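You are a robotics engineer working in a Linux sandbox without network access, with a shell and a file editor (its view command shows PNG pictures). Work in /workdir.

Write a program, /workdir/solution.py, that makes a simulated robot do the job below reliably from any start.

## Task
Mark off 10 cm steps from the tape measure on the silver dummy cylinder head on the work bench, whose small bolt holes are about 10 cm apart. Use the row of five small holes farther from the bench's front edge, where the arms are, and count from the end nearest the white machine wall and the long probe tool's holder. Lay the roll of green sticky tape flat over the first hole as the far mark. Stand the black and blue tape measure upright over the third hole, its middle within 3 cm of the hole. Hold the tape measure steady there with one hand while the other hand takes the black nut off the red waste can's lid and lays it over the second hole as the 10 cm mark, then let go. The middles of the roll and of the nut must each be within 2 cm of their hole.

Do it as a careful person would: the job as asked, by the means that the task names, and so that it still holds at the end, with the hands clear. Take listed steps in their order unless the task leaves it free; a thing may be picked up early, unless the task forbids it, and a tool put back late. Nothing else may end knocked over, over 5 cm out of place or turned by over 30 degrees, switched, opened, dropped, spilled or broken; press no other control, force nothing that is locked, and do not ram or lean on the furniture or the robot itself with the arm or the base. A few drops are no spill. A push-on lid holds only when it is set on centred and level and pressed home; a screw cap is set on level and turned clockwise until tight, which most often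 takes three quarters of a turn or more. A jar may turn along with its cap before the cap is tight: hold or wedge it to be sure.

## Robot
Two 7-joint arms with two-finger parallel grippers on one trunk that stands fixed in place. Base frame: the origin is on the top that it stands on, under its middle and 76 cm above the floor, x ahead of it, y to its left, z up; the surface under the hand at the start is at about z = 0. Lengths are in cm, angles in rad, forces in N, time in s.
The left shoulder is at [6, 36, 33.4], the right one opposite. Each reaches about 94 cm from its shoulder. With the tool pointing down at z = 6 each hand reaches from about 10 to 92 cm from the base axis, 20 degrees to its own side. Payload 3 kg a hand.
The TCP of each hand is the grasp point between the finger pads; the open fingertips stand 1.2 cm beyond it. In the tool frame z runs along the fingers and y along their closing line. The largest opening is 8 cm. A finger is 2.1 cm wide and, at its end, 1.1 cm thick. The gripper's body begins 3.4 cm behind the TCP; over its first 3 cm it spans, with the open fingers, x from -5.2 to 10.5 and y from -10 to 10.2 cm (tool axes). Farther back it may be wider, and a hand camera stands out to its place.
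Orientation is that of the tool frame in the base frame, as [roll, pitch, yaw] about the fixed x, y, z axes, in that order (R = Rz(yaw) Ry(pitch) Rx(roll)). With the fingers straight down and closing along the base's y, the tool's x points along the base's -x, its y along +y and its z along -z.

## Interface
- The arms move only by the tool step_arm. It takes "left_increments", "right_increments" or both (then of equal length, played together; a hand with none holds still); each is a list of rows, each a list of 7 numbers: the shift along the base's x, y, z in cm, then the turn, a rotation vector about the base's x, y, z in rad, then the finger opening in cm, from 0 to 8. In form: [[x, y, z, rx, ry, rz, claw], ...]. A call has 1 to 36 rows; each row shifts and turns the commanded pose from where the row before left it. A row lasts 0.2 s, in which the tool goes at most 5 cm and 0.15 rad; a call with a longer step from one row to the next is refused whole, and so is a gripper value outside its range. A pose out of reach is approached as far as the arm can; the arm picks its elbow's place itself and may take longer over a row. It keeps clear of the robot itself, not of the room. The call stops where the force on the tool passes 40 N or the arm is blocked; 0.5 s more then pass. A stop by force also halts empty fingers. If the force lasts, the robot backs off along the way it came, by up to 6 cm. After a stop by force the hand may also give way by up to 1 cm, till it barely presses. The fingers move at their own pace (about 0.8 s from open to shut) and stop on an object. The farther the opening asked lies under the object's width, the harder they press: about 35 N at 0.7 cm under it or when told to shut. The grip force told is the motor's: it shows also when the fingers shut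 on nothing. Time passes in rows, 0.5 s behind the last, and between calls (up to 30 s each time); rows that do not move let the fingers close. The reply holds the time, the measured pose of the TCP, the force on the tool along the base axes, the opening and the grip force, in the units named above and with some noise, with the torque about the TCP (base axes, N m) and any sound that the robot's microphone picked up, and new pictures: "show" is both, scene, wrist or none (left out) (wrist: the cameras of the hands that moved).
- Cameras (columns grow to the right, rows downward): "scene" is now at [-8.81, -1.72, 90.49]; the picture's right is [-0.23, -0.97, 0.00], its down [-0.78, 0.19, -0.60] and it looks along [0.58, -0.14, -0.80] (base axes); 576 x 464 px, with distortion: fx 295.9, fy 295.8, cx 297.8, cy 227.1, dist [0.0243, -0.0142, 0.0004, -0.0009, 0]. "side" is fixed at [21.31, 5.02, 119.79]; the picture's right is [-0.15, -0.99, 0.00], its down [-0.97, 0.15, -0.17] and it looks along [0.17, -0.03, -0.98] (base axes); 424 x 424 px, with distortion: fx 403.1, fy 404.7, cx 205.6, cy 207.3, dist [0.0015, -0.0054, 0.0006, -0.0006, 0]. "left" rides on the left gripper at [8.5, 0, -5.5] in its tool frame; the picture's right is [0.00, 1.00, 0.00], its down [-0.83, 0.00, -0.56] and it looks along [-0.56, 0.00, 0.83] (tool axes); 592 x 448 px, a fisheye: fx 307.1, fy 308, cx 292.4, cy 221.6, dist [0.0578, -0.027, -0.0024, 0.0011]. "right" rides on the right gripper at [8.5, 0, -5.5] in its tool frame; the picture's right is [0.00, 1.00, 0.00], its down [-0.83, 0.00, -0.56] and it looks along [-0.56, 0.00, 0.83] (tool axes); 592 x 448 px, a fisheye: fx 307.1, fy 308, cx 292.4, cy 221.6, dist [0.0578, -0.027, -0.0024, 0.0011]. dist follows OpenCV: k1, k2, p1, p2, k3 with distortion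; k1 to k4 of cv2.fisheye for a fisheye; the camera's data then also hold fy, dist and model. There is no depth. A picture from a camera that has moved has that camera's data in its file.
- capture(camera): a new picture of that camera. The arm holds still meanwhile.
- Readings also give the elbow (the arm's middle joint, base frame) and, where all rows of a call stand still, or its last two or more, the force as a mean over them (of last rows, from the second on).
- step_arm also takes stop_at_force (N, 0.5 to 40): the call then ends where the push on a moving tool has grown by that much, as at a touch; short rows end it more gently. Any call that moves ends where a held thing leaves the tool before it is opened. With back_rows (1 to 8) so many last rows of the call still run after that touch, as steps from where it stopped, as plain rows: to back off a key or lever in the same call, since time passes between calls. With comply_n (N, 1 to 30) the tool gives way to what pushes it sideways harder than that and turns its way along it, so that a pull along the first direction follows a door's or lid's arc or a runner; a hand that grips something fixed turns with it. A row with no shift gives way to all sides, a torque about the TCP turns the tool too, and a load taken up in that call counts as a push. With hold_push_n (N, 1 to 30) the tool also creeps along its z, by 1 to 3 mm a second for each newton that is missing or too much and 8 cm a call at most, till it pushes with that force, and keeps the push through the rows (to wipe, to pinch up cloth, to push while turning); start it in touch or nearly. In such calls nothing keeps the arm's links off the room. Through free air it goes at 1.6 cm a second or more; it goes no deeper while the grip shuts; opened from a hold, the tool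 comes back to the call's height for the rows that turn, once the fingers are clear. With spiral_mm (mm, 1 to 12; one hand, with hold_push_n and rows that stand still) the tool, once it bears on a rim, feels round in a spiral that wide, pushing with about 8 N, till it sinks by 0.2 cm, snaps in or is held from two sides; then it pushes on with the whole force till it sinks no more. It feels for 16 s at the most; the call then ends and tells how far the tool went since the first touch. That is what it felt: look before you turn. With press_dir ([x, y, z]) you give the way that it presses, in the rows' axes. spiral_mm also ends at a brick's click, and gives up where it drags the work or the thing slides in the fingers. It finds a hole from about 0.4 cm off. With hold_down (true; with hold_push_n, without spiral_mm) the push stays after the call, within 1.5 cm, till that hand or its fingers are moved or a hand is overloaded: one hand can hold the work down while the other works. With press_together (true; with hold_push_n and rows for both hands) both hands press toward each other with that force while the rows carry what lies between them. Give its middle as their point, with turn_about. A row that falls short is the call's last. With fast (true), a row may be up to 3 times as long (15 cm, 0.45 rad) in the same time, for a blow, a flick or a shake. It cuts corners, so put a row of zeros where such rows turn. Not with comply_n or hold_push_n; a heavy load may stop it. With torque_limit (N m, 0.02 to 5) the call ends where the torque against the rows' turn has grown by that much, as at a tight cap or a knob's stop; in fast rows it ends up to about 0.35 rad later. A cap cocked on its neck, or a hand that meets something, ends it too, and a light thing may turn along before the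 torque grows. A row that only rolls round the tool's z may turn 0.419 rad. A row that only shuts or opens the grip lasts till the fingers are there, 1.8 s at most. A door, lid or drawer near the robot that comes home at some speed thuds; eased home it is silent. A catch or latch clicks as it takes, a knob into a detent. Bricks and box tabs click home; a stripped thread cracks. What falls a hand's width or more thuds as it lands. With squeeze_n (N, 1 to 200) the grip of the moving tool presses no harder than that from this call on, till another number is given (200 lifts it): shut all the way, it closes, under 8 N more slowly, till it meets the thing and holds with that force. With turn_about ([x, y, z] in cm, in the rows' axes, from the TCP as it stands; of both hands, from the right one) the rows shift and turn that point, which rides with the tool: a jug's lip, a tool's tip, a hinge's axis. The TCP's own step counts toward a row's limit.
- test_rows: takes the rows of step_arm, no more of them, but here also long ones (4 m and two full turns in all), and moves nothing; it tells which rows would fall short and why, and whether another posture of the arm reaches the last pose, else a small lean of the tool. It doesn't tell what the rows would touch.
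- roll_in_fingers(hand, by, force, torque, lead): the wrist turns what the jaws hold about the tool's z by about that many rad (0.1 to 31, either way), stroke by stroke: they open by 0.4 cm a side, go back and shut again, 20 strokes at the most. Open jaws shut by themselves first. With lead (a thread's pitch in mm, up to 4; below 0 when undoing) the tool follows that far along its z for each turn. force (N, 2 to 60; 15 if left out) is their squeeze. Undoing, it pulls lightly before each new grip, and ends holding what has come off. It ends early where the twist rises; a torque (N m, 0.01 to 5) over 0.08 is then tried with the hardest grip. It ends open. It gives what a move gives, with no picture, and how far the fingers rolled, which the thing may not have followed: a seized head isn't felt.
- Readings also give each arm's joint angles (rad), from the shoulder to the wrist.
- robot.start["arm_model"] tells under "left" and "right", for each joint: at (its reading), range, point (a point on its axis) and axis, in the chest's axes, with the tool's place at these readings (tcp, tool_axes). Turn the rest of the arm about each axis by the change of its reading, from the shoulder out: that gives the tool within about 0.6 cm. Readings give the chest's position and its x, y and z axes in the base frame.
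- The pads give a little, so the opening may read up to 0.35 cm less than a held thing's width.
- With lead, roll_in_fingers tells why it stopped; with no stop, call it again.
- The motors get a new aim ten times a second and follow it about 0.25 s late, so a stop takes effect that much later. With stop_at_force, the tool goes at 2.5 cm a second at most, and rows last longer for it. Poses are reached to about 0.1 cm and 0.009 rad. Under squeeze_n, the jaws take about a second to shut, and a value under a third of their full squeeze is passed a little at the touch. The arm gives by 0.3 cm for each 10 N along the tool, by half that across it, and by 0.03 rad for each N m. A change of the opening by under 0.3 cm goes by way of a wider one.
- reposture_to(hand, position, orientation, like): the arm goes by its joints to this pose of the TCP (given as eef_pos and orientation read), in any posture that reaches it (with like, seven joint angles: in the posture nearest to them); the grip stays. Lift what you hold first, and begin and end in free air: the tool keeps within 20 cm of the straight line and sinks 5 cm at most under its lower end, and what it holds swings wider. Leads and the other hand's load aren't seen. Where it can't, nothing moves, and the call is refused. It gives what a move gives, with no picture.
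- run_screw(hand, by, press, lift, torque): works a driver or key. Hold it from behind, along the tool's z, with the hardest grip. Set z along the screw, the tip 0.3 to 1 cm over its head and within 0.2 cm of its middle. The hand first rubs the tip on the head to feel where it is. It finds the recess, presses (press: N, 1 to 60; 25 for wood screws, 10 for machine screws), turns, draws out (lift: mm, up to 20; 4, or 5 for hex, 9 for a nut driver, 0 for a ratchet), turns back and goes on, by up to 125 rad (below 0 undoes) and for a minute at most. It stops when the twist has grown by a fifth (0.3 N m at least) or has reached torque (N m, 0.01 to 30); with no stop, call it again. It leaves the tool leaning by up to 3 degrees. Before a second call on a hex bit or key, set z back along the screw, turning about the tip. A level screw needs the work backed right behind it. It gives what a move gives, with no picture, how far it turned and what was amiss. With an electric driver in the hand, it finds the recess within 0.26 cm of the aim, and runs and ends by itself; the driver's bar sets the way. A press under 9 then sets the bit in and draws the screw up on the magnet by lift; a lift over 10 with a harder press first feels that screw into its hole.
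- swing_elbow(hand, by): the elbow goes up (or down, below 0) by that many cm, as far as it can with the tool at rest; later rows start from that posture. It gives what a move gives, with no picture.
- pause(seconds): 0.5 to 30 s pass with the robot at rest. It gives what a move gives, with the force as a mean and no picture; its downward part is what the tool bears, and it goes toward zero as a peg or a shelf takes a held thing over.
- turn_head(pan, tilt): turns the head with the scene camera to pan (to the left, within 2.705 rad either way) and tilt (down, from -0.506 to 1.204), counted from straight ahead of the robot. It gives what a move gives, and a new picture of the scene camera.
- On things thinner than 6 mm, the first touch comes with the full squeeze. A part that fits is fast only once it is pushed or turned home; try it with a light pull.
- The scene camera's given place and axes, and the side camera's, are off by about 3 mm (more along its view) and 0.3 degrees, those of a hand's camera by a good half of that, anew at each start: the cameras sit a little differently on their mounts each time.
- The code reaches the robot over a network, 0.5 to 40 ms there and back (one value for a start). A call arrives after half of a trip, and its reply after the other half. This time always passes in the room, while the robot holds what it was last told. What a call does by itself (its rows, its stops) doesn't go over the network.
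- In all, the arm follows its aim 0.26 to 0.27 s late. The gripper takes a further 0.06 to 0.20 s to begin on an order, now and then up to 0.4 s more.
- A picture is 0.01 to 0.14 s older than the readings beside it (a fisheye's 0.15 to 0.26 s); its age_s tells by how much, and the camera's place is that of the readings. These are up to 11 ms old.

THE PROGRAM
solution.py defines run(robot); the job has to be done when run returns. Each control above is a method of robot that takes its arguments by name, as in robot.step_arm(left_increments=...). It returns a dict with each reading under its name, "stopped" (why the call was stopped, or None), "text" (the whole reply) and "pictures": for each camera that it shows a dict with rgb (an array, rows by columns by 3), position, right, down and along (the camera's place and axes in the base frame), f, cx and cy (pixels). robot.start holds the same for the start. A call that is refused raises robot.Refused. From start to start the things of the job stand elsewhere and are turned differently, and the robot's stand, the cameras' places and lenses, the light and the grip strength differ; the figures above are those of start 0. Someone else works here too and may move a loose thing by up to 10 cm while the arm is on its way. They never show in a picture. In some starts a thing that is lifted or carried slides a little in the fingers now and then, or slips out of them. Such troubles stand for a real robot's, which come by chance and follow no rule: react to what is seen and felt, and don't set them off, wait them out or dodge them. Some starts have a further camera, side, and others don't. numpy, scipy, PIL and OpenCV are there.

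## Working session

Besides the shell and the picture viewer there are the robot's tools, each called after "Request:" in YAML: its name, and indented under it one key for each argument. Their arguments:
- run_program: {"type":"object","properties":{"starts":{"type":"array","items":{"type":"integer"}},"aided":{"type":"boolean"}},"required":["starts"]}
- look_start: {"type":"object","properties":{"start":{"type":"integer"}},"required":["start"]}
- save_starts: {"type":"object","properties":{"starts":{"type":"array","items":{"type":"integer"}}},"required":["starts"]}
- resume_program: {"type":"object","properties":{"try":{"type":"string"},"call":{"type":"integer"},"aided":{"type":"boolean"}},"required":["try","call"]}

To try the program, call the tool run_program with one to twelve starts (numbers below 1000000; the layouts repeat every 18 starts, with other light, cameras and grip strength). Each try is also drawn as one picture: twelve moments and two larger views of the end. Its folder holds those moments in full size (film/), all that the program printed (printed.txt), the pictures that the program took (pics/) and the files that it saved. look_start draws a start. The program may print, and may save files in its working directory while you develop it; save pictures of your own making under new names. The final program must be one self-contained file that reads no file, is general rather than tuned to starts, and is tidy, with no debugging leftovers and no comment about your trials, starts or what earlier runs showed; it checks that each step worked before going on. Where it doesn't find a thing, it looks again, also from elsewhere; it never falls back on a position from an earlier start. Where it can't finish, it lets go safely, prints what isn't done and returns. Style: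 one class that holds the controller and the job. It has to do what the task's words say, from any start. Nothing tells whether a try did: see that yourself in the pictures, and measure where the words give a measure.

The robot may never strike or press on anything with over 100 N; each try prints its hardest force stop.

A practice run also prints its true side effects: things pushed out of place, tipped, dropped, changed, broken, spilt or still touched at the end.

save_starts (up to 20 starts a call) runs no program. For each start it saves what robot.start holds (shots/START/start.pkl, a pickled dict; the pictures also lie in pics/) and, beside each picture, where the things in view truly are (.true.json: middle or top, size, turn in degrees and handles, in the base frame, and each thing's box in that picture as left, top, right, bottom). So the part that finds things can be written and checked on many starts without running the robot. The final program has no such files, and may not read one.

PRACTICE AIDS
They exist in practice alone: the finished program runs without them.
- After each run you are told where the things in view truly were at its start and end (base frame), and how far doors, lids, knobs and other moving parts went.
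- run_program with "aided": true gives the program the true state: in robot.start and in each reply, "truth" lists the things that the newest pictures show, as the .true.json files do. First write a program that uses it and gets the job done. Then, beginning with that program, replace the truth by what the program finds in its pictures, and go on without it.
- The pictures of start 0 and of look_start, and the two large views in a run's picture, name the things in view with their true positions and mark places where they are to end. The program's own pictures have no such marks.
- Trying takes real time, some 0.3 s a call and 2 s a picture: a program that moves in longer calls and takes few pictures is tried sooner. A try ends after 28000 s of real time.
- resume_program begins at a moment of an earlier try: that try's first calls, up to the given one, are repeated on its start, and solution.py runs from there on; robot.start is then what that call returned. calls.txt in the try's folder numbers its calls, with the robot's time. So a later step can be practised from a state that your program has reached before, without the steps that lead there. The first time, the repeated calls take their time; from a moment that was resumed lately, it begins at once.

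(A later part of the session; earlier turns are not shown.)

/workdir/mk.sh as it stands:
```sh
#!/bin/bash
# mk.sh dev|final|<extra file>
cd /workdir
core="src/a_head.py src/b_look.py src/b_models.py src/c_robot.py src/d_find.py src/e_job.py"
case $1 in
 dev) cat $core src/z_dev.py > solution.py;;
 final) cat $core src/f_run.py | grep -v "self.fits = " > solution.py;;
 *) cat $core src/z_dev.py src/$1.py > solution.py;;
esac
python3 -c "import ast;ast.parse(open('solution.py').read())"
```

```bash
cd /workdir && cat src/d_find.py src/e_job.py src/f_run.py
```

```text
    # ---- Seeing ----

    def look(self, hand):
        """A view through the hand's camera, blanked where it shows the hand itself."""
        picture = self.robot.capture(camera=hand)["pictures"][hand]
        position = np.array(picture["position"])
        axes = np.array([picture["right"], picture["down"], picture["along"]]).T
        view = View(position, axes, (picture["f"], picture["fy"]), (picture["cx"], picture["cy"]),
                    picture["dist"], colour_maps(picture["rgb"]))
        hidden = np.ones(view.maps.shape[1:], np.uint8)
        hidden[2:int(picture["cy"] + picture["fy"] / 2), 2:-2] = 0
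        balls = np.vstack([finger_balls(box, self.opening(hand)) for box in (FINGER_TIP, FINGER_ROOT)])
        for side in (-1, 1):
            finger = carried(balls[side * balls[:, 1] > 0], self.measured(hand))[:, :3]
            hull = cv2.convexHull(np.int32(np.column_stack(pixels(view, (finger - position) @ axes))))
            cv2.fillConvexPoly(hidden, hull, 1)
            cv2.polylines(hidden, [hull], True, 1, 30)
        view.maps[:, hidden > 0] = np.nan
        return view

    def in_view(self, view, points):
        """Which points show in the picture, with neither the head nor the can before them."""
        columns, rows = np.clip(pixels(view, (points - view.position) @ view.axes), 0,
                                np.array(view.maps.shape)[2:0:-1, None] - 1).astype(int)
        lines = points + np.linspace(0.03, 0.9, 20)[:, None, None] * (view.position - points)
        return np.isfinite(view.maps[0, rows, columns]) & (lines[..., 2] > self.floor_under(lines)).all(0)

    def guesses(self, thing, view, around, reach):
        """The few resting places near a point at which the picture looks most like the thing."""
        edges, postures, slack = LOOKS[thing][:3]
        steps = np.arange(-reach, reach, 1.5 * slack)
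        spots = np.stack(np.meshgrid(around[0] + steps, around[1] + steps, 0.0), -1).reshape(-1, 3)
        spots[:, 2] = self.floor_under(spots)
        spots = spots[(spots[:, 0] > 15) & self.in_view(view, spots + 2 * HALF[thing][2] * UP)]
        if not len(spots):
            return
        lifts = [extent(thing, -axes[2]) * UP for axes in postures]
        scores = np.array([match(view, edges[::1 + len(edges) // 80], spots + lift, axes[None], slack)
                           for axes, lift in zip(postures, lifts)])
        for _ in range(8):
            posture, spot = np.unravel_index(scores.argmax(), scores.shape)
            yield Place(spots[spot] + lifts[posture], postures[posture])
            near = np.linalg.norm(spots - spots[spot], axis=1) < 4 * slack
            scores[:, near] -= 0.06
            scores[posture, near] = -1

    def find(self, thing, view, around, reach):
        """Notes and returns the place where the view shows the thing near a point, or None."""
        def fitted(place, loose):
            score, place = fit(view, LOOKS[thing], place, loose)
            if loose:
                foot = place.middle - extent(thing, -place.axes[2]) * UP
                sunk, afloat = self.floor_under(foot) - foot[2], self.room_gaps(foot)
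                score -= 0.04 + 0.2 * max(sunk - 0.3, 0) + 0.1 * max(afloat - 0.3, 0)
            if thing == TAPE:
                score -= 0.15 * abs(place.axes[2, 0]) + 0.03 * (1 - place.axes[2, 2])
            if last and apart(place.middle, last[0].middle) < 1.5:
                score += 0.04
            return score, place

        last = [self.seen.pop(thing)] if thing in self.seen else []
        fits = sorted((fitted(place, loose) for place in [*last, *self.guesses(thing, view, around, reach)]
                       for loose in range(1 + (thing in HOLE_OF))), key=lambda found: -found[0])
        if thing in HOLE_OF:
            fits += [fitted(place, True) for _, place in fits[:3]]
        self.fits = sorted(fits, key=lambda found: -found[0])
        score, place = max(fits, key=lambda found: found[0], default=(0, None))
        if score > LOOKS[thing].enough:
            self.seen[thing], self.clues[thing] = place, place.middle
        return self.seen.get(thing)

    def sight(self, thing, hand):
        """Looks again at a thing that was last seen near the hand."""
        return self.find(thing, self.look(hand), self.seen[thing].middle, 12)

    def lookouts(self, thing, hand, spot, distance):
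        """Poses from which the hand's camera sees a spot at a slant."""
        yaw, lean, farther = combinations(np.arange(0, 360, 20), (-20, -6, 6, 18), (0, 4, 8))
        poses = np.c_[np.tile(spot, (len(yaw), 1)), usable_yaw(hand, yaw), lean, 0 * yaw]
        poses = backed(poses, distance + farther[:, None])
        cameras = poses[:, :3] + tool_axes(poses) @ CAMERA
        lines = spot + np.linspace(0.15, 0.9, 12)[:, None, None] * (cameras - spot)
        blind = self.room_gaps(lines, thing).min(0) < 0.5
        costs = 0.004 * abs(poses[:, 3] - self.aim[hand][3]) + 0.02 * abs(lean - 6) + 0.1 * farther
        return Choices(costs + 3 * blind, poses, poses, self.claw[hand])

    def look_at(self, thing, spot, distance):
        """A view of a spot by the nearest free hand that can get there, or None."""
        for hand in sorted(self.free_hands(), key=lambda hand: apart(self.aim[hand], spot)):
            with suppress(Trouble):
                self.move(hand, *self.choose(hand, thing, self.lookouts(thing, hand, spot, distance))[1])
                self.set_claw(hand, 8.0)
                return self.look(hand)
        return None

    def search(self, thing):
        """Looks for a thing from place after place, outward from where it was last known to be."""
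        distance, reach = 8 + 4 * HALF[thing][0], 9 + 3 * HALF[thing][0]
        clue = self.clues.get(thing, self.hole(thing) + 15 * AHEAD)
        spots = np.column_stack([*combinations(*[np.arange(-90, 91, 3)] * 2, 0)]) + clue
        spots[:, 2] = self.floor_under(spots) + HALF[thing][2]
        spots = spots[(abs(spots[:, 0] - 47) < 27) & (self.room_gaps(spots + 5 * UP) > 0)]
        odds = 1 / (1 + (np.linalg.norm((spots - clue)[:, :2], axis=1) / 6) ** 3)
        for _ in range(MOST_LOOKS):
            spot = spots[odds.argmax()]
            view = self.look_at(thing, spot, distance)
            offsets = np.linalg.norm(spots - spot, axis=1)
            odds[offsets < 5] *= 0.7 if view else 0.05
            if view:
                if self.find(thing, view, spot, reach):
                    return
                odds[(offsets < reach) & self.in_view(view, spots)] *= 0.15
                self.shunned.append(self.attempt)
        raise GiveUp(f"the {thing} is nowhere to be seen")

    def survey(self):
        """Finds the head, the can and the things round them from high over the bench."""
        views = {}
        for hand in HANDS:
            self.rest(hand, ELBOW_IN[hand])
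        for shift in ((0, 0, 0), (0, 8, 2), (0, -10, 2), (5, 0, 6)):
            for hand, things in (("left", (CAN, POT, SPONGE, ROLL)), ("right", (HEAD, TAPE))):
                missing = [thing for thing in things if thing not in self.seen]
                if missing:
                    self.travel(hand, shifted(REST[hand], shift))
                    views[hand] = self.look(hand)
                for thing in missing:
                    self.find(thing, views[hand], self.aim[hand], 40)
        for thing in (HEAD, CAN):
            if thing not in self.seen:
                raise GiveUp(f"the {thing} is nowhere to be seen")
        self.head, self.can = self.seen.pop(HEAD), self.seen.pop(CAN).middle[:2]
        self.clues[NUT] = np.r_[self.can, DISH_Z]
        self.find(NUT, views["left"], self.can, LID_R)

    # ---- Taking and putting ----

    def hole(self, thing):
        return self.head.middle - HOLE_OF[thing] * PITCH * self.head.axes[:, 1]

    def grips(self, thing, hand, place):
        """The ways to grip a thing as it rests, such that it can be set down again."""
        lines, opening, leans, twists, slants, _, _ = GRIPS[thing]
        directions = lines[:, :3] @ place.axes.T
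        line, lean, twist, slant, share = combinations(
            np.flatnonzero(abs(directions[:, 2]) < 0.6), leans, twists, slants, (0, 0.55, 1, -0.55))
        (x, y, z), (play, costs) = directions[line].T, lines[line, 4:].T
        yaw = usable_yaw(hand, np.degrees(np.arctan2(-x, y)) + twist)
        side = np.degrees(np.arcsin(z)) + slant
        poses = np.c_[np.tile(place.middle, (len(yaw), 1)), yaw, lean, side]
        tools = tool_axes(poses)
        back = PAD + np.maximum(extent(thing, -tools[..., 2] @ place.axes) - THROAT + play / 2, 0)
        poses = shifted(poses, (share * play)[:, None] * tools[..., 0] - back[:, None] * tools[..., 2])
        tips = carried(finger_balls(FINGER_TIP, 2 * HALF[thing][1] + 0.5), poses)
        floor = np.maximum(self.floor_under(tips[..., :3]), place.middle[2] - extent(thing, -place.axes[2]))
        rise = np.maximum((floor - tips[..., 2] + tips[..., 3]).max(1) + 0.3 * (thing != NUT), 0)
        poses = shifted(poses, rise[:, None] * UP)
        needs, landing = landing_leans(thing, tools.swapaxes(1, 2) @ place.axes)
        costs = (costs + 0.012 * abs(lean) + 0.1 * abs(side) + 0.06 * abs(slant) + 0.05 * abs(twist)
                 + 0.003 * abs(yaw) + 0.6 * abs(share * play) + 1.6 * rise / HALF[thing][2]
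                 + (landing + 0.04 * np.maximum(abs(needs) - 20, 0)).min(1))
        return Choices(np.where(rise < 1.6, costs, np.inf), poses, backed(poses, HOVER), opening)

    @staticmethod
    def holds(thing, hand, place):
        """The ways to hold the standing tape measure that leave the second hole free."""
        lean, yaw = combinations((12, 15, 18), usable_yaw(hand, heading_of(place.axes) % 180))
        poses = np.c_[place.middle + 1.5 * UP - 0.8 * turned(yaw)[..., 0], yaw, lean, 0 * yaw]
        return Choices(0.1 * abs(lean - 18), poses, backed(poses, HOVER), 6.0)

    def landings(self, hand, load, spot):
        """The ways to set a load down on a spot; the tape measure is to stand along the row."""
        thing, (middle, axes), _ = load
        leans, costs = landing_leans(thing, axes)
        side, turn, share = combinations(np.flatnonzero(np.isfinite(costs)), np.arange(0, 360, 5),
                                         np.linspace(-1, 1, 9))
        yaw = usable_yaw(hand, heading_of(self.head.axes) + turn)
        lean = leans[side] + share * GRIPS[thing].tip
        poses = np.c_[np.tile(spot, (len(yaw), 1)), yaw, lean, 0 * yaw]
        tools = tool_axes(poses)
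        landed = tools @ axes
        poses = shifted(poses, extent(thing, -landed[:, 2])[:, None] * UP - tools @ middle)
        costs = costs[side] + 2.5 * abs(share) + 0.03 * np.maximum(abs(lean) - 20, 0)
        costs += 0.02 * abs(yaw + 90) if self.steadying else 0.003 * abs(yaw)
        if thing == TAPE:
            askew = np.arccos(np.minimum(abs(landed[..., 0] @ self.head.axes[:, 1]), 1))
            costs += np.minimum(6 * askew, 3) + 2 * np.maximum(landed[:, 0, 2], 0)
        return Choices(costs, poses, shifted(poses, LIFT * UP), parting(load))

    def prospect(self, thing, hand, start, joints):
        """The cost of taking a thing to its hole from a stance."""
        other = self.other_arm(hand) if self.steadying else None
        choices = self.grips(thing, hand, self.seen[thing])
        cost, index, joints = self.rate(hand, thing, choices, start, joints, other)
        if index is None:
            return np.inf
        landings = self.landings(hand, load_of(thing, self.seen[thing], choices.poses[index]),
                                 self.hole(thing))
        return cost + min(self.rate(hand, thing, landings, choices.hovers[index], joints, other)[0], 20)

    def make_ready(self, thing):
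        """Picks the hand and the posture that suit the thing best, and sends the other hand aside."""
        stances = [(hand, posture) for hand in self.free_hands()
                   for posture in (None, ELBOW_IN[hand], ELBOW_OUT[hand])]
        costs = [(self.prospect(thing, hand, self.aim[hand], self.joints(hand)) if posture is None
                  else self.prospect(thing, hand, REST[hand], np.array(posture)) + 0.3) + (hand == "left")
                 for hand, posture in stances]
        if np.isinf(min(costs)):
            del self.seen[thing]
            raise Trouble(f"there is no room for a hand at the {thing}")
        hand, posture = stances[int(np.argmin(costs))]
        if other_hand(hand) in self.free_hands():
            self.travel(other_hand(hand), ASIDE[other_hand(hand)])
        if posture is not None:
            self.rest(hand, posture)
        return hand

    def approach(self, thing, hand, grips):
        """Brings open fingers just over the thing, following it if it has been moved."""
        for attempt in range(TRIES):
            place = self.seen[thing]
            choices = grips(thing, hand, place)
            chosen, way = self.choose(hand, thing, choices)
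            self.set_claw(hand, choices.opening)
            self.move(hand, *way)
            pose, along = chosen, tool_axes(chosen)[:, 2]
            depth = (chosen[:3] - place.middle) @ along + extent(thing, -along @ place.axes) + TIP
            for back in (HOVER, max(depth + 1, LIFT)):
                self.move(hand, backed(pose, back), pace=1.5)
                now = self.sight(thing, hand)
                if now is None or has_moved(thing, place, now, 1 + attempt / 3):
                    self.move(hand, backed(pose, HOVER))
                    break
                pose = shifted(chosen, now.middle - place.middle)
            else:
                self.move(hand, backed(pose, back), pace=1.0)
                return pose
            if now is None:
                raise Trouble(f"the {thing} is no longer where it was")
        raise Trouble(f"the {thing} doesn't stay in one place")

    def grip(self, thing, hand, grips):
        """Closes the hand on the thing where it rests, and returns it as a load."""
        pose, opening = self.approach(thing, hand, grips), self.claw[hand]
        if thing == NUT:
            self.feel(hand, shifted(pose, UP), pace=0.25)
            self.feel(hand, shifted(pose, -0.5 * UP), pace=0.08, force=2.5)
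            self.set_claw(hand, 2.1)
            self.feel(hand, shifted(self.aim[hand], -0.6 * UP), pace=0.06, force=2.5)
            self.move(hand, shifted(self.aim[hand], 0.06 * UP))
        else:
            self.feel(hand, pose, pace=0.25, force=4.0)
        if self.aim[hand][2] < pose[2] + max(0.6, 0.3 * HALF[thing][2]):
            self.set_claw(hand, 0.0)
            load = load_of(thing, self.seen[thing], self.measured(hand))
            if abs(self.opening(hand) - load.width) < 0.4 + 0.04 * load.width:
                return load
        self.set_claw(hand, opening)
        self.move(hand, backed(self.aim[hand], HOVER), pace=1.5)
        raise Trouble(f"the fingers missed the {thing}")

    def put(self, hand, spot):
        """Carries the held thing to the spot, lowers it till it rests there and lets go."""
        load = self.held[hand]
        pose, way = self.choose(hand, load.thing, self.landings(hand, load, spot))
        self.move(hand, *way, pace=2.5)
        self.feel(hand, shifted(pose, UP), pace=0.25)
        self.set_down(hand, shifted(pose, -2 * UP))

    def set_down(self, hand, lowest):
        """Lowers the load till it sinks no more, opens the fingers and draws them back."""
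        for _ in range(TRIES):
            before = self.aim[hand][2]
            if not self.feel(hand, lowest, pace=0.1) or before - self.aim[hand][2] < 0.1:
                break
        load, now = self.held.pop(hand), self.measured(hand)
        self.seen[load.thing] = Place(now[:3] + tool_axes(now) @ load.place.middle,
                                      tool_axes(now) @ load.place.axes)
        self.clues[load.thing] = self.seen[load.thing].middle
        self.set_claw(hand, parting(load))
        self.move(hand, backed(self.aim[hand], HOVER), pace=1.5)

    def put_back(self, hand):
        """Returns the load to where it was taken from, or else sets it down under the hand."""
        thing = self.held[hand].thing
        spot = self.clues[thing] - HALF[thing][2] * UP
        with suppress(Trouble):
            self.put(hand, spot)
        if hand in self.held:
            self.set_down(hand, shifted(self.aim[hand], -self.aim[hand][2] * UP))

    # ---- The job ----

    def in_place(self, thing):
        """Tells whether the thing was laid and is seen to rest over its hole the right way up."""
        if thing in self.unlaid or thing not in self.seen:
            return False
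        middle, axes = self.seen[thing]
        squareness = abs(axes[2, 2])
        if thing == TAPE:
            squareness = min(axes[2, 2], abs(axes[:, 0] @ self.head.axes[:, 1]))
        return (apart(middle, self.hole(thing)) < 0.7 * TOLERANCE[thing] and squareness > 0.95
                and abs(middle[2] - PLATE_Z - HALF[thing][2]) < 1.2)

    def bring(self, thing):
        """Takes the thing, puts it over its hole and looks whether it lies there."""
        self.inspected = False
        hand = self.make_ready(thing)
        self.held[hand] = self.grip(thing, hand, self.grips)
        del self.seen[thing]
        self.unlaid.add(thing)
        self.put(hand, self.hole(thing))
        place = self.sight(thing, hand)
        if place is None or apart(place.middle, self.hole(thing)) < 0.5 * TOLERANCE[thing]:
            self.unlaid.remove(thing)

    def steady_tape(self):
        self.travel("left", ASIDE["left"])
        self.rest("right", ELBOW_OUT["right"])
        self.grip(TAPE, "right", self.holds)
        self.steadying = True

    def release_tape(self):
        """Lets go of the tape measure once the other hand is out of the way."""
        with suppress(Trouble):
            self.travel("left", REST["left"])
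        self.steadying = False
        self.set_claw("right", 6.0)
        self.move("right", backed(self.aim["right"], HOVER), pace=1.5)

    def inspect(self):
        """Looks over all three marks."""
        self.travel("right", np.r_[self.hole(NUT) + 18 * UP, 0, 0, 0])
        view = self.look("right")
        for thing in HOLE_OF:
            self.find(thing, view, self.hole(thing), 12)
        self.inspected = True

    def missing(self):
        return [thing for thing in HOLE_OF if not self.in_place(thing)]

    def step(self):
        """Does the first part of the job that isn't done."""
        missing = self.missing()
        if self.steadying and (missing != [NUT] or self.opening("right") < HALF[TAPE][1]):
            self.release_tape()
        elif not missing:
            self.inspect()
        elif missing[0] not in self.seen:
            self.search(missing[0])
        elif missing == [NUT] and not self.steadying:
            self.steady_tape()
        else:
            self.bring(missing[0])

    def recover(self):
        """After a trouble: shuns the pose that failed and gets the hand empty and clear."""
        hand = self.mover
        if self.attempt is not None:
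            self.shunned.append(self.attempt)
        if hand in self.held:
            self.put_back(hand)
        elif hand in self.free_hands() and self.room_gaps(self.aim[hand][:3]) < 10:
            self.feel(hand, backed(self.aim[hand], 6), pace=0.5, force=8.0)

    def work(self):
        self.survey()
        for _ in range(MOST_STEPS):
            if self.inspected and not self.missing():
                return
            self.attempt = None
            try:
                self.step()
            except self.troubles as trouble:
                print(f"Trying again: {trouble}.")
                with suppress(*self.troubles):
                    self.recover()
        raise GiveUp("too many tries have failed")

    def withdraw(self):
        """Lets go of all that the hands hold and takes them clear."""
        for hand in list(self.held):
            with suppress(*self.troubles):
                self.put_back(hand)
        with suppress(*self.troubles):
            if self.steadying:
                self.release_tape()
        for hand in HANDS:
            with suppress(*self.troubles):
                self.travel(hand, REST[hand])

    def run(self):
        try:
            self.work()
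        except (GiveUp, *self.troubles) as reason:
            print(f"Giving up: {reason}.")
        self.withdraw()
        for thing in self.missing():
            print(f"Not done: the {thing} isn't seen over hole {HOLE_OF[thing] + 1}.")
        if not self.missing():
            print("Done: the roll, the nut and the tape measure mark the first three holes.")


def run(robot):
    Marker(robot).run()
```

```bash
cd /workdir && cat src/z_dev.py mock.py res.sh; ls runs shots
```

```text
import pickle,time
NAMES={'insulating tape':ROLL,'tape measure':TAPE,'black nut':NUT}
LOG=open('log.txt','w')
def log(*a): print(*a,file=LOG,flush=True)
def r1(a,n=1): return np.round(a,n).tolist()
class Spy:
    def __init__(s,r): s.r=r; s.last=None; s.calls=0; s.start=r.start; s.Refused=r.Refused
    def __getattr__(s,k):
        def f(**a): s.calls+=1; s.last=getattr(s.r,k)(**a); return s.last
        return f
KEYS='aim claw head can seen clues held unlaid steadying inspected mover attempt shunned state arms'.split()
def plain(v):
    if isinstance(v,Place): return ('P',v.middle,v.axes)
    if isinstance(v,Load): return ('L',v.thing,plain(v.place),v.width)
    if isinstance(v,dict): return {k:plain(x) for k,x in v.items() if k not in('pictures','truth','text')}
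    return v
def rich(v):
    if isinstance(v,tuple) and v[0]=='P': return Place(*v[1:])
    if isinstance(v,tuple) and v[0]=='L': return Load(v[1],rich(v[2]),v[3])
    if isinstance(v,dict): return {k:rich(x) for k,x in v.items()}
    return v
class Dev(Marker):
    n=0; T={}
    def look(s,hand):
        v=Marker.look(s,hand); o=s.robot.last; T=o.get('truth') or []; T=T['things'] if isinstance(T,dict) else T
        s.T={t['name']:t for t in T}; s.n+=1
        pickle.dump(dict(cam=hand,pic=o['pictures'][hand],truth=s.T,held=dict((h,v[0]) for h,v in s.held.items()),opening={h:s.opening(h) for h in HANDS},aim={h:s.measured(h) for h in HANDS}),open(f'snap{s.n:03d}.pkl','wb'))
        return v
    def find(s,thing,view,around,reach):
        p=Marker.find(s,thing,view,around,reach); t=[t for n,t in s.T.items() if NAMES.get(n)==thing]
        sc,q=s.fits[0] if s.fits else (0,Place(np.zeros(3),np.eye(3)))
        sec=max([a for a,o in s.fits if apart(o.middle,q.middle)>2.5],default=0)
        log(f' find#{s.n} {thing} {"" if p else "NOT "}{sc:.2f}/{sec:.2f} {r1(q.middle,2)} yaw {heading_of(q.axes):.0f} tilt {np.degrees(np.arccos(np.clip(q.axes[2,2],-1,1))):.0f}',*([f"| err {r1(q.middle-t[0]['centre'],2)} yaw {t[0]['yaw']} tilt {t[0]['tilt']}"] if t else []))
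        return p
    def step(s):
        pickle.dump({k:plain(getattr(s,k)) for k in KEYS},open(f'state{s.robot.calls:03d}.pkl','wb'))
        log('STEP call',s.robot.calls,'t',s.state['t'],'missing',s.missing(),'steady',s.steadying,'cpu %.0f'%time.process_time())
        try: Marker.step(s)
        except s.troubles as e: log('TROUBLE',e); raise
    def choose(s,hand,thing,ch):
        p,w=Marker.choose(s,hand,thing,ch); log(' choose',hand,thing,r1(p,2),r1(w[:,:4],0)); return p,w
    def in_reach(s,hand,way):
        r=Marker.in_reach(s,hand,way)
        if not r: log(' not in reach',s.robot.test_rows(**{hand+'_increments':s.rows(hand,way)})['text']); print('NIR',hand)
        return r
    def play(s,hand,poses,**k):
        try: r=Marker.play(s,hand,poses,**k)
        finally:
            st=s.state; notes=[l for l in st['text'].split('\n') if any(w in l for w in('leant','sound','hardest','heard','slid','short','thud'))]
            log(f"  t{st['t']} {hand} {r1(s.measured(hand),2)} w{s.opening(hand)} F{st[hand+'_ft_force']} M{st[hand+'_torque']} q {r1(s.joints(hand))}",(st['stopped'] or '')[:110],notes or '')
        return r
RESUME=None
def make(robot,cls):
    spy=Spy(robot)
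    if RESUME is None: return cls(spy)
    import base64
    st=pickle.loads(base64.b64decode(RESUME[1])); spy.start={**st['state'],**robot.start}; m=cls(spy); spy.calls=RESUME[0]
    for k,v in st.items(): setattr(m,k,rich(v))
    m.state.update(robot.start); m.survey=lambda:None
    return m
def run(robot):
    m=make(robot,Dev); m.run()
    print('END t',m.state['t'],'cpu %.0f'%time.process_time(),'hole1',m.head and r1(m.head.middle))
import sys, pickle, time, numpy as np
from cam import load
src=''.join(open(f'src/{f}.py').read() for f in('a_head','b_look','b_models','c_robot','d_find','e_job'))
exec(compile(src,'all','exec')); open('v/all.py','w').write(src)
np.set_printoptions(precision=2,suppress=True,linewidth=170)
class Fake:
    class Refused(Exception): pass
    def __init__(s,i):
        s.start,_,s.T=load(i); s.m=None; s.floor=-5; s.least=[]
    def test_rows(s,**k): return {'text':'every row is in reach'}
    def reposture_to(s,hand,position,orientation,like):
        q=np.array([like],float)
        for _ in range(5): q,ok=s.m.follow(hand,q,s.m.aim[hand][None])
        s.m.out.append('[%s]'%('in' if tuple(like)==ELBOW_IN[hand] else 'out'))
        return {hand+'_joint angles':q[0].tolist()}
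    def step_arm(s,left_increments=None,right_increments=None,stop_at_force=None):
        h='left' if left_increments else 'right'; m=s.m; q=m.joints(h)[None]; p=m.aim[h][:3].copy(); R=tool_axes(m.aim[h]); other=m.other_arm(h)
        for r in left_increments or right_increments:
            assert np.linalg.norm(r[:3])<=5 and np.linalg.norm(r[3:6])<=0.15,r
            p+=r[:3]; R=Rotation.from_rotvec(r[3:6]).as_matrix()@R
            q,ok=m.follow(h,q,pose_of(p,R)[None])
            if not ok[0]: print('   unreachable',p)
            body=np.concatenate([carried(m.shell,pose_of(p,R)[None]),m.arm_balls(h,q)],1); seen=m.seen; m.seen={}
            s.least.append(m.clearance(body,other)[0]); m.seen=seen
            if stop_at_force and p[2]<s.floor: break
        w=r[6] if r[6]>0 else s.w
        return {'stopped':'touch' if stop_at_force and p[2]<s.floor else None,h+'_eef_pos':p.tolist(),h+'_orientation':Rotation.from_matrix(R).as_euler('xyz').tolist(),h+'_joint angles':q[0].tolist(),h+'_gripper_width':w}
class M(Marker):
    over={}; only=None; ways=False
    def survey(s):
        T=s.robot.T
        for h in HANDS: s.rest(h,ELBOW_IN[h])
        c=T['dummy head on the bench']['centre']; s.head=Place(np.array([37.8,c[1]+20.3,PLATE_Z]),np.eye(3))
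        s.can=np.array(T['waste can lid']['centre'][:2]); s.out.clear()
        s.seen[POT]=Place(np.r_[s.can-(7,28.7),3],np.eye(3)); s.seen[SPONGE]=Place(np.r_[s.can-(12,18.7),1.6],turned(90))
        for n,k in{'insulating tape':ROLL,'tape measure':TAPE,'black nut':NUT}.items():
            s.seen[k]=Place(np.array(T[n]['centre']),turned(T[n]['yaw']))
        for k,p in s.over.items():
            for t in HOLE_OF:
                if t==k: break
                s.seen[t]=Place(s.hole(t)+HALF[t][2]*UP,turned(90)); s.unlaid.remove(t)
            s.seen[k]=Place(p.middle+s.head.middle[1]*LEFT,p.axes)
        s.clues={k:p.middle for k,p in s.seen.items()}
    def missing(s):
        r=Marker.missing(s); return [] if s.over and s.head is not None and not set(r)&set(s.over) else r
    def sight(s,t,h):
        if t in s.unlaid and apart(s.seen[t].middle,s.hole(t))<1:
            a=s.seen[t].axes; k=abs(a[2]).argmax(); a=Rotation.align_vectors(UP,a[:,k]*np.sign(a[2,k]))[0].as_matrix()@a
            s.seen[t]=Place(np.r_[s.seen[t].middle[:2],PLATE_Z+extent(t,-a[2])],a)
        return s.seen.get(t)
    def look(s,h): return None
    def search(s,t): raise GiveUp('search')
    def make_ready(s,t):
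        t0=time.time(); h=Marker.make_ready(s,t); s.out.append('r%.0fs'%(time.time()-t0)); return h
    def choose(s,h,t,ch):
        t0=time.time(); p,way=Marker.choose(s,h,t,ch); op=ch.opening
        land=h in s.held
        if not land and t in s.seen: s.robot.w=load_of(t,s.seen[t],p).width
        s.robot.floor=p[2] if t==NUT or land else -5
        g,_,q=s.sweep(h,np.array([way]),s.joints(h),s.hand_balls(h,op),s.other_arm(h)); g2,_,q=s.sweep(h,np.array([[way[-1],p]]),q,s.hand_balls(h,op,tips=False),s.other_arm(h),t)
        s.out.append(('->' if land else '| '+t[:4]+' '+h[0]+'%.1f'%s.robot.w)+f'{np.round(p[3:]).astype(int).tolist()} '+(f'{np.round(way[:,:3]).astype(int).tolist() if s.ways else ""} top{max(w[2] for w in way):.0f} ' if land else '')+f'{g[0]:.1f}/{g2[0]:.1f} {time.time()-t0:.0f}s'+(f' z{p[2]:.2f}' if t==NUT and not land else '')); return p,way
    def recover(s): raise GiveUp('trouble')
    def withdraw(s):
        if not s.over: Marker.withdraw(s)
def one(i,over={},ways=False):
    f=Fake(i); m=globals()["M"](f); f.m=m; m.out=[]; m.over=over; m.ways=ways
    m.run()
    return m
if __name__=='__main__':
  for i in map(int,sys.argv[1:]):
    t0=time.time(); m=one(i,ways=True); print(i,*m.out,'T%.0f'%(time.time()-t0),'least %.1f'%min(m.robot.least),flush=True)
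#!/bin/bash
# res.sh <run dir> <call> [extra]  -> solution.py that resumes with the saved state
cd /workdir; ./mk.sh ${3:-dev}
python3 -c "
import base64;n=$2;print('RESUME=(%d,%r)'%(n,base64.b64encode(open('$1/state%03d.pkl'%n,'rb').read()).decode()))" >> solution.py
runs:
002_start0
003_start17
004_start0
005_start4
006_start0
007_start0
007_start1
008_start2
008_start3
008_start4
008_start5
008_start6
008_start7
008_start8
008_start9
009_start10
009_start11
009_start12
009_start13
009_start14
009_start15
009_start16
009_start17
010_start18
010_start19
010_start20
010_start21
011_start19
012_start18
013_start19

shots:
0
1
10
11
12
13
14
15
16
17
2
3
4
5
6
7
8
9
```

```bash
cd /workdir && export OMP_NUM_THREADS=1 && (timeout 560 python3 mock.py 0 1 2 3 4 5 6 7 8 > m1.txt 2>&1 & timeout 560 python3 mock.py 9 10 11 12 13 14 15 16 17 > m2.txt 2>&1; wait); cat m1.txt m2.txt
```

```text
Traceback (most recent call last):
  File "/workdir/mock.py", line 71, in <module>
    t0=time.time(); m=one(i,ways=True); print(i,*m.out,'T%.0f'%(time.time()-t0),'least %.1f'%min(m.robot.least),flush=True)
                      ~~~^^^^^^^^^^^^^
  File "/workdir/mock.py", line 67, in one
    m.run()
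    ~~~~~^^
  File "all", line 1168, in run
  File "all", line 1147, in work
  File "all", line 1122, in step
  File "all", line 1110, in inspect
  File "all", line 836, in find
  File "all", line 808, in guesses
  File "all", line 797, in in_view
AttributeError: 'NoneType' object has no attribute 'position'
Traceback (most recent call last):
  File "/workdir/mock.py", line 71, in <module>
    t0=time.time(); m=one(i,ways=True); print(i,*m.out,'T%.0f'%(time.time()-t0),'least %.1f'%min(m.robot.least),flush=True)
                      ~~~^^^^^^^^^^^^^
  File "/workdir/mock.py", line 67, in one
    m.run()
    ~~~~~^^
  File "all", line 1168, in run
  File "all", line 1147, in work
  File "all", line 1122, in step
  File "all", line 1110, in inspect
  File "all", line 836, in find
  File "all", line 808, in guesses
  File "all", line 797, in in_view
AttributeError: 'NoneType' object has no attribute 'position'
```

View /workdir/start0/pics/000_scene.png

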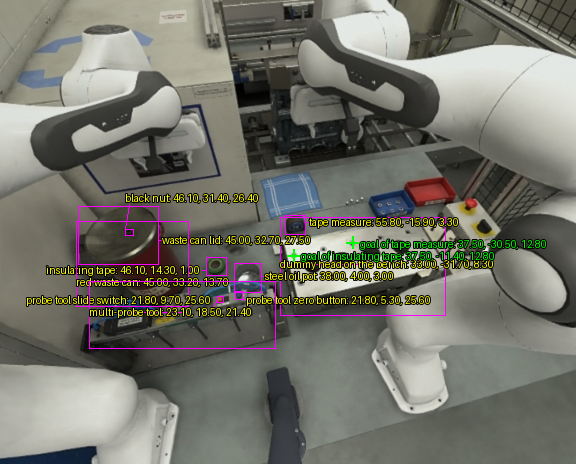

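```bash
cd /workdir && sed -i 's/^    def look(s,h): return None/    def look(s,h): return None\n    def find(s,t,*a): return s.seen.get(t)/' mock.py && export OMP_NUM_THREADS=1 && (timeout 570 python3 mock.py 0 1 2 3 4 5 6 7 8 > m1.txt 2>&1 & timeout 570 python3 mock.py 9 10 11 12 13 14 15 16 17 > m2.txt 2>&1; wait); cat m1.txt m2.txt | grep -v ^Done
```

```text
0 r5s | roll r6.1[85, 0, 0] 2.8/1.5 1s ->[0, 0, 0] [[46, 14, 4], [51, 1, 13], [46, -3, 18], [39, -15, 18], [38, -11, 15]] top18 1.5/3.1 11s r3s | tape r3.2[90, 0, 0] 2.3/0.8 1s ->[90, 0, 0] [[56, -16, 7], [58, -17, 9], [52, -23, 17], [41, -25, 20], [38, -30, 19]] top20 0.8/2.6 11s [out] | tape r3.2[90, 18, 0] 4.3/2.6 0s r2s | nut l1.6[-53, 4, 0] 2.3/1.9 1s z27.51 ->[-90, 4, 0] [[46, 32, 30], [44, 24, 34], [47, 7, 29], [40, -17, 29], [38, -21, 15]] top34 2.1/1.6 13s T53 least 0.8
1 r7s | roll r6.1[-1, 15, 0] 2.9/0.4 2s ->[0, 15, 0] [[59, -1, 4], [51, -2, 12], [49, -4, 18], [40, -11, 18], [37, -11, 16]] top18 -0.3/3.0 10s r3s | tape r3.2[90, 0, 0] 2.7/3.9 1s ->[90, 0, 0] [[59, -19, 7], [58, -21, 11], [54, -27, 16], [41, -27, 19], [38, -30, 19]] top19 2.4/2.5 10s [out] | tape r3.2[90, 18, 0] 4.3/2.6 1s r2s | nut l1.6[-65, 4, 0] 4.2/1.9 1s z27.63 ->[-90, 4, 0] [[48, 29, 30], [46, 27, 35], [48, 2, 32], [40, -16, 29], [38, -21, 15]] top35 2.0/1.6 11s T51 least 0.4
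2 r6s | roll r6.1[5, 20, 0] 3.3/1.2 1s ->[0, 20, 0] [[58, 21, 4], [52, 19, 9], [49, 14, 16], [39, -3, 18], [38, -1, 16]] top18 0.3/2.6 9s r12s | tape r3.2[-90, 0, 0] 2.9/4.7 1s ->[90, 0, 0] [[60, -29, 7], [58, -31, 8], [56, -23, 17], [38, -22, 20], [38, -20, 19]] top20 2.5/4.9 13s [out] | tape r3.2[90, 18, 0] 3.9/2.9 0s r2s | nut l1.6[-53, 4, 0] 2.3/1.9 1s z27.51 ->[-90, 4, 0] [[46, 42, 30], [44, 38, 35], [48, 15, 28], [40, -5, 22], [38, -11, 15]] top35 2.2/1.6 11s T62 least 1.2
3 r6s | roll r6.1[-14, 0, 0] 1.0/1.0 11s ->[0, 0, 0] [[56, 20, 4], [49, 5, 12], [48, 3, 16], [39, -8, 18], [38, -6, 15]] top18 1.0/3.1 11s r4s | tape r3.2[90, 0, 0] 2.4/2.2 1s ->[90, 0, 0] [[55, -19, 7], [55, -21, 13], [50, -21, 18], [39, -23, 19], [38, -26, 19]] top19 1.7/3.5 10s [out] | tape r3.2[90, 18, 0] 3.9/2.5 1s r2s | nut l1.6[-65, 4, 0] 2.7/1.9 1s z27.63 ->[-90, 4, 0] [[48, 35, 30], [46, 32, 36], [50, 9, 30], [40, -10, 29], [38, -16, 15]] top36 2.5/1.6 15s T68 least 1.0
4 [out] r11s | roll r6.1[-1, 15, 0] 3.4/1.1 2s ->[0, 15, 0] [[58, 10, 4], [52, 11, 12], [49, 8, 17], [38, -4, 17], [37, -1, 16]] top17 0.5/3.0 12s r4s | tape r3.2[-90, 0, 0] 3.7/4.7 1s ->[90, 0, 0] [[59, -13, 7], [62, -15, 12], [49, -19, 17], [39, -19, 20], [38, -20, 19]] top20 2.3/4.4 15s [out] | tape r3.2[90, 18, 0] 3.9/2.9 0s r2s | nut l1.6[-65, 4, 0] 3.1/1.9 1s z27.63 ->[-90, 4, 0] [[48, 40, 30], [47, 39, 35], [49, 12, 29], [38, -8, 20], [38, -11, 15]] top35 2.5/1.6 14s T66 least 1.1
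5 r6s | roll r6.1[80, 0, 0] 2.7/2.3 1s ->[0, 0, 0] [[50, 15, 4], [50, 10, 11], [50, 5, 15], [40, -8, 19], [38, -6, 15]] top19 1.5/3.1 11s r4s | tape r3.2[90, 0, 0] 3.6/4.9 1s ->[90, 0, 0] [[60, -13, 7], [59, -17, 9], [50, -22, 18], [39, -25, 20], [38, -26, 19]] top20 2.5/3.3 11s [out] | tape r3.2[90, 18, 0] 3.9/2.5 1s r3s | nut l1.6[-65, 4, 0] 4.7/1.9 1s z27.63 ->[-90, 4, 0] [[48, 33, 30], [44, 33, 36], [49, 6, 28], [40, -10, 32], [38, -16, 15]] top36 2.5/1.6 14s T57 least 2.0
6 r6s | roll r6.1[-22, 5, 0] 2.9/2.2 1s ->[0, 5, 0] [[54, 8, 4], [51, 7, 13], [49, 2, 17], [41, -6, 18], [38, -6, 15]] top18 1.7/3.1 14s r3s | tape r3.2[90, 0, 0] 3.3/4.7 1s ->[90, 0, 0] [[60, -11, 7], [55, -18, 12], [49, -20, 17], [42, -22, 20], [38, -26, 19]] top20 2.5/3.5 12s [out] | tape r3.2[90, 18, 0] 3.9/2.5 0s r2s | nut l1.6[-65, 4, 0] 5.3/1.9 1s z27.63 ->[-90, 4, 0] [[48, 32, 30], [48, 31, 36], [49, 3, 26], [38, -12, 20], [38, -16, 15]] top36 2.5/1.6 14s T61 least 2.0
7 r7s | roll r6.1[231, 0, 0] 1.8/1.8 17s ->[0, 0, 0] [[48, 16, 4], [49, 9, 12], [50, 9, 17], [39, -12, 18], [38, -6, 15]] top18 1.5/3.1 18s r19s | tape r3.2[-90, 0, 0] 5.2/4.6 1s ->[90, 0, 0] [[59, -31, 7], [61, -33, 9], [58, -28, 16], [39, -24, 21], [38, -26, 19]] top21 2.5/3.3 13s [out] | tape r3.2[90, 18, 0] 3.9/2.5 0s r2s | nut l1.6[-65, 4, 0] 3.4/1.9 1s z27.63 ->[-90, 4, 0] [[48, 35, 30], [48, 33, 35], [49, 3, 31], [41, -7, 28], [38, -16, 15]] top35 2.5/1.6 12s T95 least 1.8
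9 r4s | roll r6.1[-22, 0, 0] 3.1/1.7 1s ->[0, 0, 0] [[53, 10, 4], [50, 6, 16], [47, 1, 19], [38, -9, 18], [38, -6, 15]] top19 2.3/3.1 11s r13s | tape r3.2[-90, 0, 0] 5.5/4.4 1s ->[90, 0, 0] [[60, -38, 7], [61, -31, 7], [58, -34, 10], [51, -34, 18], [38, -26, 19]] top19 1.3/4.0 14s [out] | tape r3.2[90, 18, 0] 3.9/2.5 1s r2s | nut l1.6[-65, 4, 0] 4.2/1.9 1s z27.63 ->[-90, 4, 0] [[48, 34, 30], [47, 34, 36], [49, 9, 30], [40, -11, 29], [38, -16, 15]] top36 2.5/1.6 12s T64 least 2.0
10 r6s | roll r6.1[134, 0, 0] 1.1/1.1 12s ->[0, 0, 0] [[53, 24, 4], [51, 20, 5], [48, 6, 19], [38, -4, 19], [38, -1, 15]] top19 1.1/3.1 12s r3s | tape r3.2[90, 0, 0] 3.2/4.4 1s ->[90, 0, 0] [[59, -12, 7], [56, -16, 12], [54, -18, 16], [41, -21, 20], [38, -20, 19]] top20 2.4/4.5 9s [out] | tape r3.2[90, 18, 0] 3.9/2.9 0s r2s | nut l1.6[-65, 4, 0] 4.0/1.9 1s z27.63 ->[-90, 4, 0] [[48, 39, 30], [47, 40, 35], [49, 11, 32], [39, -7, 31], [38, -11, 15]] top35 2.5/1.6 11s T62 least 1.1
11 r3s | roll r6.1[42, 0, 0] 1.3/1.3 1s ->[0, 0, 0] [[53, 6, 4], [50, 10, 15], [47, -1, 18], [41, -6, 19], [38, -6, 15]] top19 1.3/3.1 9s r13s | tape r3.2[-90, 0, 0] 4.6/1.5 1s ->[90, 0, 0] [[56, -38, 7], [64, -35, 15], [40, -30, 21], [37, -26, 19], [38, -26, 19]] top21 1.5/3.3 16s [out] | tape r3.2[90, 18, 0] 3.9/2.5 0s r2s | nut l1.6[-65, 4, 0] 4.9/1.9 1s z27.63 ->[-90, 4, 0] [[48, 33, 30], [47, 27, 35], [49, 4, 26], [40, -9, 23], [38, -16, 15]] top35 2.4/1.6 13s T62 least 1.3
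12 r6s | roll r6.1[-7, 0, 0] 2.6/2.6 1s ->[0, 0, 0] [[55, 20, 4], [53, 16, 12], [44, 2, 18], [38, -4, 18], [38, -1, 15]] top18 2.0/3.1 11s r10s | tape r3.2[-90, 0, 0] 4.9/3.1 1s ->[90, 0, 0] [[60, -26, 7], [58, -25, 9], [55, -28, 17], [40, -24, 20], [38, -20, 19]] top20 2.5/5.3 17s [out] | tape r3.2[90, 18, 0] 3.9/2.9 1s r2s | nut l1.6[-65, 4, 0] 3.4/1.9 1s z27.63 ->[-90, 4, 0] [[48, 40, 30], [48, 38, 35], [49, 8, 31], [41, -2, 28], [38, -11, 15]] top35 2.5/1.6 15s T71 least 2.0
13 r5s | roll r6.1[95, 0, 0] 1.8/1.6 1s ->[0, 0, 0] [[47, 20, 4], [49, 17, 17], [48, 4, 16], [38, -10, 20], [38, -6, 15]] top20 1.6/3.1 13s r3s | tape r3.2[90, 0, 0] 3.0/3.0 1s ->[90, 0, 0] [[58, -14, 7], [55, -19, 15], [45, -22, 19], [41, -23, 19], [38, -26, 19]] top19 2.5/3.4 11s [out] | tape r3.2[90, 18, 0] 3.9/2.5 0s r2s | nut l1.6[-53, 4, 0] 2.3/1.9 1s z27.51 ->[-90, 4, 0] [[48, 37, 30], [48, 33, 37], [49, 18, 30], [49, -8, 20], [38, -16, 15]] top37 2.5/1.6 14s T56 least 1.6
14 r7s | roll r6.1[-28, 0, 0] 1.0/1.0 13s ->[0, 0, 0] [[53, 16, 4], [52, 6, 15], [48, 1, 17], [38, -8, 19], [38, -6, 15]] top19 1.0/3.1 13s r15s | tape r3.2[-90, 0, 0] 4.2/2.2 1s ->[90, 0, 0] [[55, -33, 7], [60, -30, 12], [41, -30, 21], [38, -24, 20], [38, -26, 19]] top21 1.7/3.3 18s [out] | tape r3.2[90, 18, 0] 3.9/2.5 0s r3s | nut l1.6[-65, 4, 0] 5.3/1.9 1s z27.63 ->[-90, 4, 0] [[48, 32, 30], [44, 32, 35], [50, 5, 30], [39, -9, 28], [38, -16, 15]] top35 2.5/1.6 15s T92 least 1.0
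15 r6s | roll r6.1[5, -10, 0] 3.3/1.5 1s ->[0, -10, 0] [[49, 1, 4], [50, -1, 16], [45, -7, 18], [40, -12, 17], [38, -11, 16]] top18 1.5/3.0 13s r21s | tape r3.2[-90, 0, 0] 5.9/5.1 1s ->[90, 0, 0] [[61, -30, 7], [66, -30, 12], [46, -31, 21], [40, -30, 20], [38, -30, 19]] top21 2.5/2.7 15s [out] | tape r3.2[90, 18, 0] 4.3/2.6 1s r2s | nut l1.6[-65, 4, 0] 5.2/1.9 1s z27.63 ->[-90, 4, 0] [[48, 28, 30], [48, 27, 35], [48, 0, 34], [39, -17, 27], [38, -21, 15]] top35 2.1/1.6 14s T80 least 2.0
16 r5s | roll r6.1[-2, 20, 0] 2.8/1.3 1s ->[0, 20, 0] [[58, 12, 4], [51, 9, 9], [50, 4, 16], [39, -8, 18], [38, -6, 16]] top18 0.3/2.6 9s r3s | tape r3.2[-90, 0, 0] 2.9/3.0 1s ->[90, 0, 0] [[58, -23, 7], [65, -26, 8], [52, -30, 17], [45, -29, 19], [38, -26, 19]] top19 2.5/4.0 13s [out] | tape r3.2[90, 18, 0] 3.9/2.5 0s r2s | nut l1.6[-65, 4, 0] 4.0/1.9 1s z27.63 ->[-90, 4, 0] [[48, 34, 30], [46, 32, 36], [49, 6, 27], [41, -9, 27], [38, -16, 15]] top36 2.3/1.6 11s T50 least 1.3
```

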